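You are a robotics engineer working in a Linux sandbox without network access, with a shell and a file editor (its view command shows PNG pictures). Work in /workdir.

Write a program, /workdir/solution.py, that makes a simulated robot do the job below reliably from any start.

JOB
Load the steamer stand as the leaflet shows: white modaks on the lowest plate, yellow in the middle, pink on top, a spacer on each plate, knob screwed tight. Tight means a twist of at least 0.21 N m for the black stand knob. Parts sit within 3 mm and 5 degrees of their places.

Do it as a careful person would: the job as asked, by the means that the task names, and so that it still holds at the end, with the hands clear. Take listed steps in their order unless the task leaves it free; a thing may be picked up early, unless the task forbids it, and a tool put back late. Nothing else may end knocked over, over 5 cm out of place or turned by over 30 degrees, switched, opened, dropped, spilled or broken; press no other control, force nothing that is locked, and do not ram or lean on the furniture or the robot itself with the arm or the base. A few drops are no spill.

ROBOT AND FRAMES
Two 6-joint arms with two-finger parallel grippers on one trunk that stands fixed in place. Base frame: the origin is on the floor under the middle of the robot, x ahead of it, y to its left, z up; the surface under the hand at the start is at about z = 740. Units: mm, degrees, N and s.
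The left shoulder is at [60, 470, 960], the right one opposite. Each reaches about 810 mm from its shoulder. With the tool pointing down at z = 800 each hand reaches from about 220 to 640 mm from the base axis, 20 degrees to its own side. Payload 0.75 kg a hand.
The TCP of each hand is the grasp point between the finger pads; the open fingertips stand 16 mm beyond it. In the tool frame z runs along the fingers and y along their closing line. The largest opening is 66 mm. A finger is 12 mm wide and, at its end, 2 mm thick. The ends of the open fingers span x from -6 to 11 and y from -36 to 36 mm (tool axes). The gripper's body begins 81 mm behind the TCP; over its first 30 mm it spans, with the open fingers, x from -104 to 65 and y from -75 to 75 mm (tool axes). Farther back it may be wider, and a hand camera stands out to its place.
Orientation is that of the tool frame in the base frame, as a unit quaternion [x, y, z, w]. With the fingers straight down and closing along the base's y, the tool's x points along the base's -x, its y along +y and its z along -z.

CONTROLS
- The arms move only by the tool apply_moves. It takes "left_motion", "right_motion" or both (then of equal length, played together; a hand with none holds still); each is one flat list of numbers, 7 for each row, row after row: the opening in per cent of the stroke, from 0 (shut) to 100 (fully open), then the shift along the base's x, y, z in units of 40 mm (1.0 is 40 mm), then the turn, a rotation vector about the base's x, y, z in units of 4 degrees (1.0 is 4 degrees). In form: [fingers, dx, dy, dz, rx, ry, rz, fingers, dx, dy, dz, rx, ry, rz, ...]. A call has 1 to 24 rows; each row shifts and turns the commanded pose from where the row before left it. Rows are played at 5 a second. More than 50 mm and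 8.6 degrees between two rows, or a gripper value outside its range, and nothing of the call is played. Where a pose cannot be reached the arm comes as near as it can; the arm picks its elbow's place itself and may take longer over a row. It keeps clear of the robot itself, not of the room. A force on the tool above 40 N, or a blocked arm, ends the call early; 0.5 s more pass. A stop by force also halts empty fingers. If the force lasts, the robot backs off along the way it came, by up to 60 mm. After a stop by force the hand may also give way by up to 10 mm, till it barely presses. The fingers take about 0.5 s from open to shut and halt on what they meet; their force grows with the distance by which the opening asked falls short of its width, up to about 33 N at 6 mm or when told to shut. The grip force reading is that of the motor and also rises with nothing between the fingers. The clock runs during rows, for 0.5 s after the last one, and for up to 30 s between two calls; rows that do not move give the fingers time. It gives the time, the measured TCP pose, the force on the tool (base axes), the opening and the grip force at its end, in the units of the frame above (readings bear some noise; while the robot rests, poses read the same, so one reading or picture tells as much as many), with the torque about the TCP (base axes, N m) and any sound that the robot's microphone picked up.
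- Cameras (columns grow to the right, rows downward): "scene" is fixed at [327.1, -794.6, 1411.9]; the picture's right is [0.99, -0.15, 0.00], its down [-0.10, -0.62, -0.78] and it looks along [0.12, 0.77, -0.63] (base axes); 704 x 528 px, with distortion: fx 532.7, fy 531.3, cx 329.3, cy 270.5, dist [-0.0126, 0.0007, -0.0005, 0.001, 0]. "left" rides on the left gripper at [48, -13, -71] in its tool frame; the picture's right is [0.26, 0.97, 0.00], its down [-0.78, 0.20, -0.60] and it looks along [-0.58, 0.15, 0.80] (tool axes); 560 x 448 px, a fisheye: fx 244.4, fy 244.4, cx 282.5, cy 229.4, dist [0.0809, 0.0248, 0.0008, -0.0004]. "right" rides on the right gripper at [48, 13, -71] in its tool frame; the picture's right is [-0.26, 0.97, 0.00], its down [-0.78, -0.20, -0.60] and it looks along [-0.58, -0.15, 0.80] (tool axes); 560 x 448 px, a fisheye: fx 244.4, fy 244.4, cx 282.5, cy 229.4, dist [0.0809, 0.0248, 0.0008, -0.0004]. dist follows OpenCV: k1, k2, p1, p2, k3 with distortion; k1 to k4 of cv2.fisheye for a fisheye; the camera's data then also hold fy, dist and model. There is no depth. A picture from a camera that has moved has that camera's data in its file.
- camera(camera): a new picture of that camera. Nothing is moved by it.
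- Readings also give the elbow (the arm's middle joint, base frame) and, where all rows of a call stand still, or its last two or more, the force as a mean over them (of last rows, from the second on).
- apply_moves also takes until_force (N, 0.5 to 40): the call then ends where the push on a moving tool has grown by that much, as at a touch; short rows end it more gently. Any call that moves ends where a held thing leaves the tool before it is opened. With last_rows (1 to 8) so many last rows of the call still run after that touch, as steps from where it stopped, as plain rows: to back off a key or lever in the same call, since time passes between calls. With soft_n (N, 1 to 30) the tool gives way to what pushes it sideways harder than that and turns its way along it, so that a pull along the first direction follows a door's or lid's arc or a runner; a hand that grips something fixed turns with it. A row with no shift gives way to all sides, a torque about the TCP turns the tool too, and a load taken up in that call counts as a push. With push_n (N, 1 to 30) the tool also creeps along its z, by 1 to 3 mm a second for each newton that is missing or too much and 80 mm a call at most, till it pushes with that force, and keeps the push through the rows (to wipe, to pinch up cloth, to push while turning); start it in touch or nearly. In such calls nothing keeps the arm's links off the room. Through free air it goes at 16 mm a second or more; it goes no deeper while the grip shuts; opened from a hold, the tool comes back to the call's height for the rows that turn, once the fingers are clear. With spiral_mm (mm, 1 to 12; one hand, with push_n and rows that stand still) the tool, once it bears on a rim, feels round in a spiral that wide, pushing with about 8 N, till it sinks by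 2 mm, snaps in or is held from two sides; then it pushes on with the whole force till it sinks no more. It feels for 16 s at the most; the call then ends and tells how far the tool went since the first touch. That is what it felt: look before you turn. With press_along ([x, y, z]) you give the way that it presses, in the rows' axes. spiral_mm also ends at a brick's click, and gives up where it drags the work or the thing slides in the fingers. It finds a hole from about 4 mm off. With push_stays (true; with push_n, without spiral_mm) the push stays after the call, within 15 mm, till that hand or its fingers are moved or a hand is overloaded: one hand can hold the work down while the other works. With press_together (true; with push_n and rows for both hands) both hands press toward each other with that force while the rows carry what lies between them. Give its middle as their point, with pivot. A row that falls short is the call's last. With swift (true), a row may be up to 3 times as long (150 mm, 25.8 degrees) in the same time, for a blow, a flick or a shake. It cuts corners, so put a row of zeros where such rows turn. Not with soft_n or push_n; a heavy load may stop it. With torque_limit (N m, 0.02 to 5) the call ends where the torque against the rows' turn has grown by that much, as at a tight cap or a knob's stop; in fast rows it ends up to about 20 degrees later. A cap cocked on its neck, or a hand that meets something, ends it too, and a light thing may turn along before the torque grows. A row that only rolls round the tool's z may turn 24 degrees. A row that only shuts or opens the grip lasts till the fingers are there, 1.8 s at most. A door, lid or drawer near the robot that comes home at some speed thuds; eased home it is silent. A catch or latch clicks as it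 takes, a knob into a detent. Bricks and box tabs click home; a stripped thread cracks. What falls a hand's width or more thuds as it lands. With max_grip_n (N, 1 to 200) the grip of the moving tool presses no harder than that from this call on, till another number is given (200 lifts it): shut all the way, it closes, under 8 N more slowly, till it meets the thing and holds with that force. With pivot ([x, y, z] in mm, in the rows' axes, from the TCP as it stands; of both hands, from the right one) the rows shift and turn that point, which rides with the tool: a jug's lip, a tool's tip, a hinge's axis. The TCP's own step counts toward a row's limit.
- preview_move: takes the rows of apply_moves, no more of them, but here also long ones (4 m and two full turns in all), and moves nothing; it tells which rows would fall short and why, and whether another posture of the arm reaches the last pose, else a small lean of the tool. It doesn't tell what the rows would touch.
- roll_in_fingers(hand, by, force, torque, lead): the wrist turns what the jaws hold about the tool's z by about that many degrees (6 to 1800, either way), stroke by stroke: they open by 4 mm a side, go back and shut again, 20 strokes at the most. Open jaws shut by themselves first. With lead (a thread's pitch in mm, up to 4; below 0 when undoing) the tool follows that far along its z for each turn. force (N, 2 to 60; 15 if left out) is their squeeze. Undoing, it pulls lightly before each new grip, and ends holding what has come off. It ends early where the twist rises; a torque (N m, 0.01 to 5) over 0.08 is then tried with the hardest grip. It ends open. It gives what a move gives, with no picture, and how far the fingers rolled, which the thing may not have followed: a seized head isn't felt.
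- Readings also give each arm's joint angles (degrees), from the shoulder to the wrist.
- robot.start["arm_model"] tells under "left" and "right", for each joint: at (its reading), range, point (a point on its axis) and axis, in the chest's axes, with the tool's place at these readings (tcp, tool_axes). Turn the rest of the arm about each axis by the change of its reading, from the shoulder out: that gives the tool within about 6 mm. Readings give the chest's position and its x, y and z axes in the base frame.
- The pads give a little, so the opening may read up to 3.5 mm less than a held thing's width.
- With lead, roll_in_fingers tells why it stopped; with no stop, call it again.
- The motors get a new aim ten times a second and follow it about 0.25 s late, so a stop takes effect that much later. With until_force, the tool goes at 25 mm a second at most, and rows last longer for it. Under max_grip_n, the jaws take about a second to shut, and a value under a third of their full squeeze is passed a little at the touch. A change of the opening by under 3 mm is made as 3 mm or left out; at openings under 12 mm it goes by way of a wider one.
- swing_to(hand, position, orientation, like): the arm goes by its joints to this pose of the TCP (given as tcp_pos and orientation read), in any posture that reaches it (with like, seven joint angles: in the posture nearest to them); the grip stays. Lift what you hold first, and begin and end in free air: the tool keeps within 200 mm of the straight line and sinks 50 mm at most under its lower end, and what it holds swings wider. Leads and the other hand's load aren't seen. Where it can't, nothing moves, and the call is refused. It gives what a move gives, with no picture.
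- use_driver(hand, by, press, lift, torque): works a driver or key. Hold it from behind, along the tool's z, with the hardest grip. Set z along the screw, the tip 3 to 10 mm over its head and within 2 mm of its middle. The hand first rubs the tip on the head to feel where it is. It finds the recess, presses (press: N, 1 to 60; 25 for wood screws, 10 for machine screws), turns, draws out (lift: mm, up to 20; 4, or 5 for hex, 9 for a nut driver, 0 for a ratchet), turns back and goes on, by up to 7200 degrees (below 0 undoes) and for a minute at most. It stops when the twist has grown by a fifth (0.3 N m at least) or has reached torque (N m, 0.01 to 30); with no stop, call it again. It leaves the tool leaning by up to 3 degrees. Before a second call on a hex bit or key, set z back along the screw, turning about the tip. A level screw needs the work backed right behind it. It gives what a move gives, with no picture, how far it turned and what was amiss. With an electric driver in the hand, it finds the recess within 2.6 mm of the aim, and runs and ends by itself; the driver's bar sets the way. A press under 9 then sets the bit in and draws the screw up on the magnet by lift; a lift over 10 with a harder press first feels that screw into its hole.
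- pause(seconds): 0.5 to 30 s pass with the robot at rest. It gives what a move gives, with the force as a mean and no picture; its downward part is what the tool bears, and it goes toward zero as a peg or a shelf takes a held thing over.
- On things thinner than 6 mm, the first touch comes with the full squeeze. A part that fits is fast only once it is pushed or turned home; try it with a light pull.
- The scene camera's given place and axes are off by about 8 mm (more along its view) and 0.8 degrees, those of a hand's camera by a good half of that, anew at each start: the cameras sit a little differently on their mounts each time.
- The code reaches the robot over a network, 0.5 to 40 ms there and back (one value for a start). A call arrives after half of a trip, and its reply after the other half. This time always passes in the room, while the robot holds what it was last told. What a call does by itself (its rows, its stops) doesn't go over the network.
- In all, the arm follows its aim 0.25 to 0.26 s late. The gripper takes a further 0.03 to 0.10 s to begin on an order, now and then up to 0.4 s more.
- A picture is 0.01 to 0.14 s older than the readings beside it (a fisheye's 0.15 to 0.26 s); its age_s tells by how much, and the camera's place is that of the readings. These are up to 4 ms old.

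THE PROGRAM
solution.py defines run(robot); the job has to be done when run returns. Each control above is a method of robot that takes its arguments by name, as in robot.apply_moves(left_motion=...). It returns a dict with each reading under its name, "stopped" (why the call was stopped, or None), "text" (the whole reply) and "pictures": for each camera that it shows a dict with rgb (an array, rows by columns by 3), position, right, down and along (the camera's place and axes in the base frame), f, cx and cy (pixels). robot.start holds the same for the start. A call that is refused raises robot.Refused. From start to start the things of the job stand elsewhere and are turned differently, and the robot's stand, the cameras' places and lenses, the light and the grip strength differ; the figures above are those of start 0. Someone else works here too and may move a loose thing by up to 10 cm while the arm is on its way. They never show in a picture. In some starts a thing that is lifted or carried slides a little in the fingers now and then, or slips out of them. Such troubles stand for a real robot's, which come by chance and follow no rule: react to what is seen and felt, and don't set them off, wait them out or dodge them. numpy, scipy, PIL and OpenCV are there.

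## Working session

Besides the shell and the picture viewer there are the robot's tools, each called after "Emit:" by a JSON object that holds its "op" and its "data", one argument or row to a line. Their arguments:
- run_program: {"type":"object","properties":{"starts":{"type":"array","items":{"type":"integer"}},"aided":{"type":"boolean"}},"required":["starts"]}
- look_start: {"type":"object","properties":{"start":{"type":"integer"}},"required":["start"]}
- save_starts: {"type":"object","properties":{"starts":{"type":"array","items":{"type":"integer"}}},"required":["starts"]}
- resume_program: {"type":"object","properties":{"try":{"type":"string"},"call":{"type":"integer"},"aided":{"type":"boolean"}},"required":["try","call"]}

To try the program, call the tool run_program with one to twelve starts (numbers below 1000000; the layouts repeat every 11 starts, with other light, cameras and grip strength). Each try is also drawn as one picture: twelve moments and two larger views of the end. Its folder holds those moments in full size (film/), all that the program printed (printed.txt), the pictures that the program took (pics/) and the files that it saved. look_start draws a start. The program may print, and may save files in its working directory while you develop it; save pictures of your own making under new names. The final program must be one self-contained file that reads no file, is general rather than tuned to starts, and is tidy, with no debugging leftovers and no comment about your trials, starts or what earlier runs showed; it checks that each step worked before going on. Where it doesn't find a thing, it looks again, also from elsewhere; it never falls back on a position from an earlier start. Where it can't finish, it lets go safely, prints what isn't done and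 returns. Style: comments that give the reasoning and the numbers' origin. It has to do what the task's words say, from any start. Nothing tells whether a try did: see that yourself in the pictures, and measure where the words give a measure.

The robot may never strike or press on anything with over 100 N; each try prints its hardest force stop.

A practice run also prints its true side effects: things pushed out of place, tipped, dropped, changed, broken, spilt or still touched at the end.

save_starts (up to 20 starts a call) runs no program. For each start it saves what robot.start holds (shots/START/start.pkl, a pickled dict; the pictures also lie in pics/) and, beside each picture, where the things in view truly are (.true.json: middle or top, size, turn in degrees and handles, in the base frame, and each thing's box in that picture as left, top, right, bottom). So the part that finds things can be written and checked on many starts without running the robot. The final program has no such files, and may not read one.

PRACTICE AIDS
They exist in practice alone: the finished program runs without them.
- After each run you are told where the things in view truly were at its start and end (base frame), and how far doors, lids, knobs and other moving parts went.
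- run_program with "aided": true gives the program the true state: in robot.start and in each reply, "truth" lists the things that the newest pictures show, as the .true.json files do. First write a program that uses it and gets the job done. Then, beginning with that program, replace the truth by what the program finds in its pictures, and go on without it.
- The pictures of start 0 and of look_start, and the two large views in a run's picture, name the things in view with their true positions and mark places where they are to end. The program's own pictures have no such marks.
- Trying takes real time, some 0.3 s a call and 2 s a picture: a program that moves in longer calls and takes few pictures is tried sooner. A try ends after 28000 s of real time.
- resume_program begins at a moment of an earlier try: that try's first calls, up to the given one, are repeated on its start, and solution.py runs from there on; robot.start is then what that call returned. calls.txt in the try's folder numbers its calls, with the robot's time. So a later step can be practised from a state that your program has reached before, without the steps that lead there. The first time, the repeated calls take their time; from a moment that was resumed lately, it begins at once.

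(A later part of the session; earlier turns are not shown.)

Emit:
{"op": "run_program", "data": {
  "starts": [300,301,302,303,304,305]
}}

```text
start 300: the program ran to its end; ended at 1722 s after 831 calls; force stops 0; side effects: none; picture: runs/042_start300/film.png
truly, at the start (base frame, mm): steamer stand foot middle [594.0, -87.0, 840.0], turned 85.0 degrees; steamer plate middle [431.0, 99.0, 750.0], turned -84.0 degrees; brass spacer middle [272.0, 172.0, 756.0], turned -163.0 degrees; white modak middle [470.0, -439.0, 764.0], turned 2.0 degrees; white modak middle [425.0, -303.0, 764.0], turned -72.0 degrees; white modak middle [631.0, -236.0, 764.0], turned -99.0 degrees; white modak middle [653.0, -304.0, 764.0], turned -62.0 degrees; steamer plate middle [689.0, 116.0, 750.0], turned -86.0 degrees; brass spacer middle [412.0, 291.0, 756.0], turned -117.0 degrees; yellow modak middle [675.0, -372.0, 764.0], turned -25.0 degrees; yellow modak middle [585.0, -326.0, 764.0], turned -173.0 degrees; yellow modak middle [538.0, -417.0, 764.0], turned 113.0 degrees; yellow modak middle [562.0, -258.0, 764.0], turned 150.0 degrees; steamer plate middle [626.0, 376.0, 750.0], turned -86.0 degrees; brass spacer middle [509.0, 327.0, 756.0], turned -164.0 degrees; pink modak middle [494.0, -280.0, 764.0], turned 39.0 degrees
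truly, at the end (base frame, mm): steamer stand foot middle [303.0, -21.0, 840.0], turned 109.0 degrees; steamer plate middle [303.0, -21.0, 780.0], turned -125.0 degrees; white modak middle [294.0, 27.0, 794.0], turned 86.0 degrees; white modak middle [254.0, -29.0, 794.0], turned 42.0 degrees; white modak middle [312.0, -70.0, 794.0], turned -22.0 degrees; steamer plate middle [303.0, -21.0, 884.0], turned -124.0 degrees; brass spacer middle [404.0, 365.0, 750.0], turned 167.0 degrees; yellow modak middle [293.0, 31.0, 846.0], turned -56.0 degrees; yellow modak middle [311.0, -70.0, 846.0], turned -119.0 degrees; yellow modak middle [253.0, -29.0, 846.0], turned -68.0 degrees; yellow modak middle [352.0, -13.0, 846.0], turned -72.0 degrees; steamer plate middle [303.0, -21.0, 832.0], turned -125.0 degrees; pink modak middle [494.0, -280.0, 764.0], turned 39.0 degrees; pink modak middle [516.0, -349.0, 764.0], turned 76.0 degrees; pink modak middle [607.0, -395.0, 764.0], turned -136.0 degrees; pink modak middle [448.0, -371.0, 764.0], turned -35.0 degrees
Stopped at spacer 3: the spacer is not where it was.
Not done: spacer 3, the pink modaks, the knob

start 301: the program ran to its end; ended at 1757 s after 873 calls; force stops 0; side effects: none; picture: runs/042_start301/film.png
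truly, at the start (base frame, mm): steamer stand foot middle [529.0, -82.0, 840.0], turned 57.0 degrees; steamer plate middle [410.0, 126.0, 750.0], turned -90.0 degrees; brass spacer middle [479.0, 320.0, 756.0], turned 104.0 degrees; white modak middle [484.0, -390.0, 764.0], turned -16.0 degrees; white modak middle [483.0, -246.0, 764.0], turned -90.0 degrees; white modak middle [699.0, -245.0, 764.0], turned -117.0 degrees; white modak middle [699.0, -317.0, 764.0], turned -80.0 degrees; steamer plate middle [616.0, 159.0, 750.0], turned -78.0 degrees; brass spacer middle [427.0, 244.0, 756.0], turned -132.0 degrees; yellow modak middle [700.0, -389.0, 764.0], turned -43.0 degrees; yellow modak middle [627.0, -317.0, 764.0], turned 169.0 degrees; yellow modak middle [556.0, -389.0, 764.0], turned 95.0 degrees; yellow modak middle [627.0, -245.0, 764.0], turned 132.0 degrees; steamer plate middle [754.0, 402.0, 750.0], turned -121.0 degrees; brass spacer middle [592.0, 347.0, 756.0], turned 82.0 degrees; pink modak middle [555.0, -245.0, 764.0], turned 21.0 degrees
truly, at the end (base frame, mm): steamer stand foot middle [318.0, -23.0, 840.0], turned 78.0 degrees; steamer plate middle [319.0, -23.0, 780.0], turned 151.0 degrees; white modak middle [270.0, -37.0, 794.0], turned 41.0 degrees; white modak middle [333.0, -71.0, 794.0], turned -9.0 degrees; steamer plate middle [318.0, -23.0, 832.0], turned 151.0 degrees; yellow modak middle [331.0, -73.0, 846.0], turned -161.0 degrees; yellow modak middle [270.0, -37.0, 846.0], turned -79.0 degrees; yellow modak middle [368.0, -10.0, 846.0], turned -67.0 degrees; steamer plate middle [318.0, -23.0, 884.0], turned 159.0 degrees; brass spacer middle [318.0, -24.0, 910.0], turned 35.0 degrees; pink modak middle [298.0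, 23.0, 897.0], turned -147.0 degrees; pink modak middle [339.0, -68.0, 897.0], turned 149.0 degrees; pink modak middle [273.0, -43.0, 897.0], turned 104.0 degrees; pink modak middle [364.0, -2.0, 897.0], turned 131.0 degrees; black stand knob middle [318.0, -23.0, 939.0], turned -76.0 degrees; steel tray with a banana leaf middle [591.0, -317.0, 744.0], turned -90.0 degrees
The stand is loaded and its knob is tight.

start 302: the program ran to its end; ended at 1630 s after 815 calls; force stops 0; side effects: none; picture: runs/042_start302/film.png
truly, at the start (base frame, mm): steamer stand foot middle [453.0, 35.0, 840.0], turned -114.0 degrees; steamer plate middle [513.0, 245.0, 750.0], turned -105.0 degrees; brass spacer middle [528.0, 527.0, 756.0], turned -122.0 degrees; white modak middle [474.0, -321.0, 764.0], turned -23.0 degrees; white modak middle [492.0, -178.0, 764.0], turned -97.0 degrees; white modak middle [706.0, -205.0, 764.0], turned -124.0 degrees; white modak middle [697.0, -277.0, 764.0], turned -87.0 degrees; steamer plate middle [737.0, 226.0, 750.0], turned -72.0 degrees; brass spacer middle [535.0, 377.0, 756.0], turned -67.0 degrees; yellow modak middle [688.0, -348.0, 764.0], turned -50.0 degrees; yellow modak middle [626.0, -268.0, 764.0], turned 162.0 degrees; yellow modak middle [545.0, -330.0, 764.0], turned 88.0 degrees; yellow modak middle [635.0, -196.0, 764.0], turned 125.0 degrees; steamer plate middle [773.0, 467.0, 750.0], turned -37.0 degrees; brass spacer middle [374.0, 381.0, 756.0], turned 3.0 degrees; pink modak middle [564.0, -187.0, 764.0], turned 14.0 degrees
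truly, at the end (base frame, mm): steamer stand foot middle [310.0, -21.0, 840.0], turned -131.0 degrees; steamer plate middle [309.0, -20.0, 780.0], turned 145.0 degrees; brass spacer middle [310.0, -21.0, 910.0], turned -178.0 degrees; white modak middle [258.0, -30.0, 794.0], turned 98.0 degrees; white modak middle [300.0, 29.0, 794.0], turned -63.0 degrees; white modak middle [319.0, -70.0, 794.0], turned 13.0 degrees; steamer plate middle [310.0, -21.0, 884.0], turned -125.0 degrees; yellow modak middle [301.0, 29.0, 846.0], turned -94.0 degrees; yellow modak middle [320.0, -70.0, 846.0], turned -126.0 degrees; yellow modak middle [261.0, -32.0, 846.0], turned -141.0 degrees; yellow modak middle [358.0, -11.0, 846.0], turned -86.0 degrees; steamer plate middle [310.0, -21.0, 832.0], turned -124.0 degrees; pink modak middle [301.0, 28.0, 897.0], turned 67.0 degrees; pink modak middle [359.0, -12.0, 897.0], turned -60.0 degrees; pink modak middle [320.0, -69.0, 897.0], turned 144.0 degrees; pink modak middle [261.0, -30.0, 897.0], turned -66.0 degrees
The stand is loaded and its knob is tight.

start 303: the program ran to its end; ended at 1662 s after 817 calls; force stops 0; side effects: none; picture: runs/042_start303/film.png
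truly, at the start (base frame, mm): steamer stand foot middle [646.0, -109.0, 840.0], turned 93.0 degrees; steamer plate middle [388.0, 36.0, 750.0], turned 47.0 degrees; brass spacer middle [370.0, 220.0, 756.0], turned -30.0 degrees; white modak middle [488.0, -421.0, 764.0], turned -12.0 degrees; white modak middle [478.0, -277.0, 764.0], turned -86.0 degrees; white modak middle [694.0, -263.0, 764.0], turned -113.0 degrees; white modak middle [698.0, -334.0, 764.0], turned -76.0 degrees; steamer plate middle [680.0, 85.0, 750.0], turned -70.0 degrees; brass spacer middle [417.0, 232.0, 756.0], turned -122.0 degrees; yellow modak middle [703.0, -406.0, 764.0], turned -39.0 degrees; yellow modak middle [627.0, -339.0, 764.0], turned 173.0 degrees; yellow modak middle [560.0, -416.0, 764.0], turned 99.0 degrees; yellow modak middle [622.0, -267.0, 764.0], turned 136.0 degrees; steamer plate middle [696.0, 284.0, 750.0], turned -54.0 degrees; brass spacer middle [486.0, 381.0, 756.0], turned -152.0 degrees; pink modak middle [550.0, -272.0, 764.0], turned 25.0 degrees
truly, at the end (base frame, mm): steamer stand foot middle [308.0, -12.0, 840.0], turned 123.0 degrees; steamer plate middle [308.0, -12.0, 780.0], turned -32.0 degrees; brass spacer middle [308.0, -12.0, 910.0], turned 62.0 degrees; white modak middle [260.0, -24.0, 794.0], turned 124.0 degrees; white modak middle [320.0, -61.0, 794.0], turned -16.0 degrees; steamer plate middle [308.0, -12.0, 884.0], turned -124.0 degrees; yellow modak middle [318.0, -62.0, 846.0], turned -170.0 degrees; yellow modak middle [261.0, -22.0, 846.0], turned -76.0 degrees; yellow modak middle [358.0, -4.0, 846.0], turned -75.0 degrees; steamer plate middle [308.0, -12.0, 832.0], turned -123.0 degrees; pink modak middle [356.0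, -2.0, 897.0], turned 145.0 degrees; pink modak middle [259.0, -22.0, 897.0], turned 67.0 degrees; pink modak middle [299.0, 36.0, 897.0], turned -73.0 degrees; pink modak middle [318.0, -61.0, 897.0], turned 40.0 degrees; black stand knob middle [308.0, -12.0, 939.0], turned 26.0 degrees; steel tray with a banana leaf middle [591.0, -342.0, 744.0], turned -86.0 degrees
The stand is loaded and its knob is tight.

start 304: the program ran to its end; ended at 1599 s after 789 calls; force stops 0; side effects: none; picture: runs/042_start304/film.png
truly, at the start (base frame, mm): steamer stand foot middle [530.0, 35.0, 840.0], turned -88.0 degrees; steamer plate middle [422.0, 212.0, 750.0], turned -93.0 degrees; brass spacer middle [340.0, 478.0, 756.0], turned 19.0 degrees; white modak middle [344.0, -287.0, 764.0], turned -23.0 degrees; white modak middle [362.0, -144.0, 764.0], turned -97.0 degrees; white modak middle [576.0, -172.0, 764.0], turned -124.0 degrees; white modak middle [567.0, -243.0, 764.0], turned -87.0 degrees; steamer plate middle [686.0, 221.0, 750.0], turned -87.0 degrees; brass spacer middle [606.0, 418.0, 756.0], turned -158.0 degrees; yellow modak middle [558.0, -314.0, 764.0], turned -50.0 degrees; yellow modak middle [496.0, -234.0, 764.0], turned 162.0 degrees; yellow modak middle [415.0, -296.0, 764.0], turned 88.0 degrees; yellow modak middle [505.0, -162.0, 764.0], turned 125.0 degrees; steamer plate middle [741.0, 465.0, 750.0], turned 13.0 degrees; brass spacer middle [486.0, 395.0, 756.0], turned -65.0 degrees; pink modak middle [434.0, -153.0, 764.0], turned 14.0 degrees
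truly, at the end (base frame, mm): steamer stand foot middle [315.0, -18.0, 840.0], turned -110.0 degrees; steamer plate middle [315.0, -18.0, 780.0], turned 150.0 degrees; brass spacer middle [316.0, -18.0, 910.0], turned -161.0 degrees; white modak middle [266.0, -31.0, 794.0], turned 118.0 degrees; white modak middle [328.0, -65.0, 794.0], turned 44.0 degrees; steamer plate middle [315.0, -18.0, 832.0], turned 149.0 degrees; yellow modak middle [267.0, -31.0, 846.0], turned -78.0 degrees; yellow modak middle [364.0, -7.0, 846.0], turned 161.0 degrees; yellow modak middle [327.0, -68.0, 845.0], turned 161.0 degrees; steamer plate middle [315.0, -18.0, 884.0], turned -31.0 degrees; pink modak middle [266.0, -30.0, 897.0], turned -10.0 degrees; pink modak middle [363.0, -7.0, 897.0], turned -154.0 degrees; pink modak middle [303.0, 31.0, 897.0], turned 90.0 degrees; pink modak middle [327.0, -66.0, 897.0], turned -1.0 degrees; black stand knob middle [315.0, -18.0, 939.0], turned -41.0 degrees; steel tray with a banana leaf middle [460.0, -229.0, 744.0], turned -97.0 degrees
The stand is loaded and its knob is tight.

start 305: the program ran to its end; ended at 1556 s after 766 calls; force stops 0; side effects: none; picture: runs/042_start305/film.png
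truly, at the start (base frame, mm): steamer stand foot middle [621.0, -119.0, 840.0], turned 1.0 degrees; steamer plate middle [392.0, -23.0, 750.0], turned -89.0 degrees; brass spacer middle [447.0, 168.0, 756.0], turned 138.0 degrees; white modak middle [457.0, -507.0, 764.0], turned -4.0 degrees; white modak middle [426.0, -366.0, 764.0], turned -78.0 degrees; white modak middle [637.0, -320.0, 764.0], turned -105.0 degrees; white modak middle [652.0, -390.0, 764.0], turned -68.0 degrees; steamer plate middle [647.0, 86.0, 750.0], turned -58.0 degrees; brass spacer middle [519.0, 255.0, 756.0], turned 109.0 degrees; yellow modak middle [668.0, -460.0, 764.0], turned -31.0 degrees; yellow modak middle [582.0, -406.0, 764.0], turned -179.0 degrees; yellow modak middle [527.0, -491.0, 764.0], turned 107.0 degrees; yellow modak middle [566.0, -335.0, 764.0], turned 144.0 degrees; steamer plate middle [653.0, 331.0, 750.0], turned -93.0 degrees; brass spacer middle [370.0, 227.0, 756.0], turned -160.0 degrees; pink modak middle [496.0, -351.0, 764.0], turned 33.0 degrees
truly, at the end (base frame, mm): steamer stand foot middle [322.0, -18.0, 840.0], turned 24.0 degrees; steamer plate middle [322.0, -18.0, 832.0], turned -120.0 degrees; white modak middle [274.0, -31.0, 794.0], turned -165.0 degrees; white modak middle [309.0, 32.0, 794.0], turned -51.0 degrees; white modak middle [336.0, -66.0, 794.0], turned -63.0 degrees; steamer plate middle [322.0, -18.0, 884.0], turned -120.0 degrees; brass spacer middle [322.0, -18.0, 910.0], turned 140.0 degrees; yellow modak middle [308.0, 30.0, 846.0], turned -86.0 degrees; yellow modak middle [335.0, -66.0, 846.0], turned -90.0 degrees; yellow modak middle [274.0, -32.0, 846.0], turned -66.0 degrees; steamer plate middle [322.0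, -18.0, 780.0], turned 151.0 degrees; pink modak middle [274.0, -31.0, 897.0], turned 45.0 degrees; pink modak middle [309.0, 32.0, 897.0], turned -15.0 degrees; pink modak middle [335.0, -66.0, 897.0], turned 20.0 degrees; pink modak middle [371.0, -5.0, 897.0], turned 152.0 degrees; black stand knob middle [322.0, -18.0, 939.0], turned -97.0 degrees
The stand is loaded and its knob is tight.
```

```bash
cd /workdir; ls runs/042_start300; cat runs/042_start300/printed.txt; wc -l runs/042_start300/calls.txt; ls runs/042_start300/pics | wc -l
```

```text
calls.txt
film
film.png
pics
printed.txt
solution.py
Stopped at spacer 3: the spacer is not where it was.
Not done: spacer 3, the pink modaks, the knob
831 runs/042_start300/calls.txt
490
```

View /workdir/runs/042_start300/film.png

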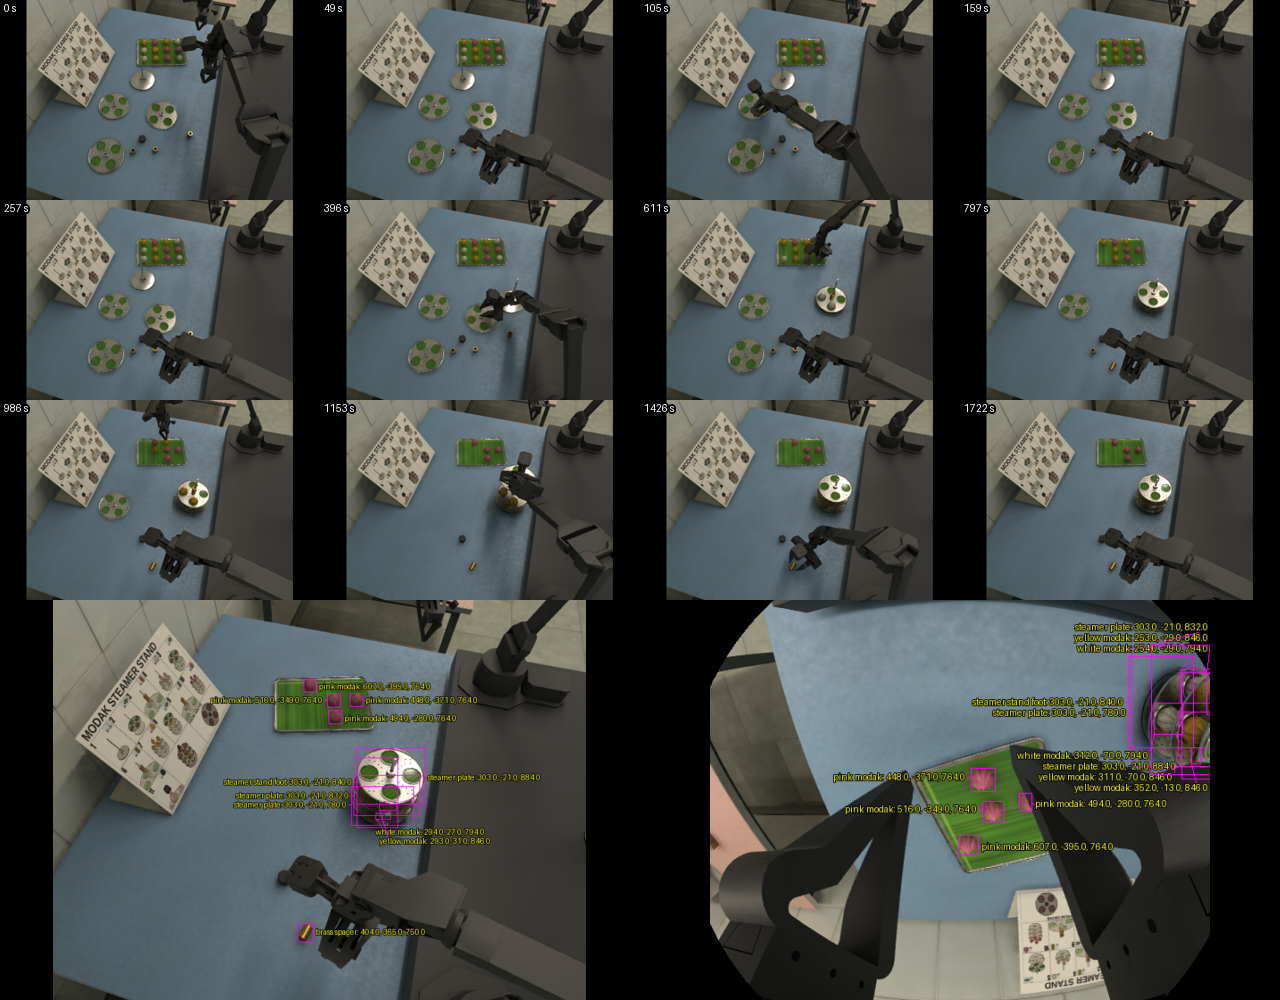

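```bash
cd /workdir; awk 'NR>=300 && NR<=440' runs/042_start300/calls.txt | cut -c1-150 | head -150; ls runs/042_start300/pics | grep png | tr '\n' ' '
```

```text
300 662.6 s apply_moves
301 663.0 s camera
302 668.3 s apply_moves
303 668.7 s camera
304 671.8 s apply_moves
305 672.2 s camera
306 673.9 s apply_moves
307 675.2 s apply_moves
308 676.5 s apply_moves
309 678.1 s apply_moves
310 680.8 s apply_moves
311 681.2 s camera
312 686.5 s apply_moves
313 687.2 s swing_to
314 692.4 s apply_moves
315 692.8 s camera
316 695.1 s apply_moves
317 695.5 s camera
318 697.9 s apply_moves
319 698.3 s camera
320 699.4 s apply_moves
321 704.8 s apply_moves
322 706.3 s apply_moves
323 706.7 s camera
324 709.6 s apply_moves
325 711.5 s apply_moves
326 711.9 s camera
327 714.0 s apply_moves
328 716.7 s apply_moves
329 717.1 s camera
330 722.6 s apply_moves
331 723.9 s apply_moves
332 724.3 s camera
333 727.1 s apply_moves
334 728.4 s apply_moves
335 729.8 s apply_moves
336 732.3 s apply_moves
337 736.6 s apply_moves
338 740.9 s apply_moves
339 741.4 s camera
340 744.6 s apply_moves
341 745.0 s camera
342 748.1 s apply_moves
343 750.6 s apply_moves
344 752.2 s apply_moves
345 754.7 s apply_moves
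346 755.1 s camera
347 758.4 s apply_moves
348 758.8 s camera
349 761.1 s apply_moves
350 761.5 s camera
351 764.0 s apply_moves
352 764.4 s camera
353 766.0 s apply_moves
354 771.5 s apply_moves
355 775.6 s apply_moves
356 776.0 s camera
357 778.5 s apply_moves
358 780.3 s apply_moves
359 780.7 s camera
360 782.6 s apply_moves
361 785.4 s apply_moves
362 786.6 s apply_moves
363 788.1 s apply_moves
364 790.8 s apply_moves
365 791.5 s swing_to
366 796.9 s apply_moves
367 797.6 s swing_to
368 798.9 s apply_moves
369 799.3 s camera
370 802.6 s apply_moves
371 803.1 s camera
372 806.8 s apply_moves
373 807.2 s camera
374 810.6 s apply_moves
375 811.0 s camera
376 816.2 s apply_moves
377 816.9 s swing_to
378 822.2 s apply_moves
379 822.6 s camera
380 824.9 s apply_moves
381 825.3 s camera
382 827.7 s apply_moves
383 828.1 s camera
384 829.2 s apply_moves
385 834.5 s apply_moves
386 835.3 s apply_moves
387 835.7 s camera
388 838.5 s apply_moves
389 840.3 s apply_moves
390 841.6 s apply_moves
391 842.0 s camera
392 844.0 s apply_moves
393 846.7 s apply_moves
394 847.1 s camera
395 852.5 s apply_moves
396 853.2 s apply_moves
397 853.6 s camera
398 856.2 s apply_moves
399 857.5 s apply_moves
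400 858.8 s apply_moves
401 860.2 s apply_moves
402 862.7 s apply_moves
403 867.0 s apply_moves
404 871.3 s apply_moves
405 871.8 s camera
406 874.7 s apply_moves
407 875.1 s camera
408 877.9 s apply_moves
409 880.4 s apply_moves
410 881.9 s apply_moves
411 884.5 s apply_moves
412 884.9 s camera
413 890.0 s apply_moves
414 890.8 s swing_to
415 892.6 s apply_moves
416 897.5 s apply_moves
417 897.9 s camera
418 900.7 s apply_moves
419 902.6 s apply_moves
420 903.0 s camera
421 905.0 s apply_moves
422 907.7 s apply_moves
423 908.1 s camera
424 913.7 s apply_moves
425 915.5 s apply_moves
426 916.0 s camera
427 918.9 s apply_moves
428 919.3 s camera
429 921.3 s apply_moves
430 922.6 s apply_moves
431 924.1 s apply_moves
432 925.4 s apply_moves
433 926.7 s apply_moves
434 928.0 s apply_moves
435 929.6 s apply_moves
436 932.3 s apply_moves
437 932.7 s camera
438 934.8 s apply_moves
439 940.2 s apply_moves
440 941.9 s apply_moves
000_left.png 000_right.png 000_scene.png 008_left.png 011_left.png 014_left.png 016_left.png 019_left.png 023_right.png 025_right.png 028_right.png 030_right.png 033_right.png 039_left.png 042_left.png 045_left.png 049_left.png 054_left.png 058_left.png 061_left.png 067_right.png 069_right.png 073_right.png 077_right.png 081_right.png 089_left.png 093_left.png 104_left.png 107_left.png 109_left.png 111_left.png 117_left.png 121_left.png 124_left.png 132_left.png 138_right.png 164_left.png 166_left.png 168_left.png 172_left.png 176_left.png 187_left.png 189_left.png 191_left.png 193_left.png 198_left.png 200_left.png 202_left.png 207_left.png 210_left.png 213_left.png 216_left.png 227_left.png 229_left.png 235_left.png 237_left.png 239_left.png 241_left.png 244_left.png 248_left.png 251_left.png 253_left.png 260_left.png 262_left.png 267_left.png 273_right.png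 276_right.png 279_right.png 282_right.png 284_right.png 291_right.png 295_right.png 298_right.png 301_right.png 305_right.png 307_right.png 312_right.png 316_right.png 320_right.png 324_right.png 327_right.png 329_right.png 335_right.png 340_right.png 345_right.png 348_right.png 350_right.png 352_right.png 359_right.png 363_left.png 365_left.png 367_left.png 371_left.png 374_left.png 378_left.png 381_left.png 388_left.png 390_left.png 396_left.png 398_left.png 400_left.png 402_left.png 406_left.png 409_left.png 420_left.png 422_left.png 424_left.png 426_left.png 430_left.png 432_left.png 434_left.png 438_left.png 443_left.png 446_left.png 449_left.png 457_left.png 459_left.png 464_left.png 470_right.png 473_right.png 476_right.png 479_right.png 481_right.png 491_right.png 495_right.png 498_right.png 501_right.png 504_right.png 506_right.png 514_right.png 519_right.png 522_right.png 525_right.png 528_right.png 530_right.png 536_right.png 540_right.png 544_right.png 547_right.png 549_right.png 551_right.png 556_right.png 561_left.png 569_left.png 572_left.png 574_left.png 576_left.png 578_left.png 580_left.png 582_left.png 586_left.png 589_left.png 592_left.png 594_left.png 609_left.png 611_left.png 616_left.png 618_left.png 620_left.png 622_left.png 624_left.png 628_left.png 631_left.png 639_left.png 641_left.png 643_left.png 645_left.png 649_left.png 651_left.png 653_left.png 655_left.png 659_left.png 662_left.png 669_left.png 672_left.png 674_left.png 676_left.png 680_left.png 682_left.png 684_left.png 686_left.png 690_left.png 694_left.png 701_left.png 703_left.png 705_left.png 708_left.png 712_left.png 714_left.png 716_left.png 720_left.png 726_left.png 728_left.png 730_left.png 732_left.png 736_left.png 738_left.png 740_left.png 745_left.png 751_left.png 753_left.png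 755_left.png 757_left.png 761_left.png 763_left.png 765_left.png 769_left.png 776_left.png 778_left.png 780_left.png 782_left.png 787_left.png 789_left.png 791_left.png 793_left.png 796_left.png 803_left.png 805_left.png 807_left.png 809_left.png 814_left.png 816_left.png 818_left.png 823_left.png 831_left.png 833_left.png 835_left.png 837_left.png 842_left.png 844_left.png 846_left.png 851_left.png 858_left.png 860_left.png 862_left.png 864_left.png 869_left.png 871_left.png 873_left.png 877_left.png 881_left.png 888_left.png 890_left.png 892_left.png 894_left.png 
```

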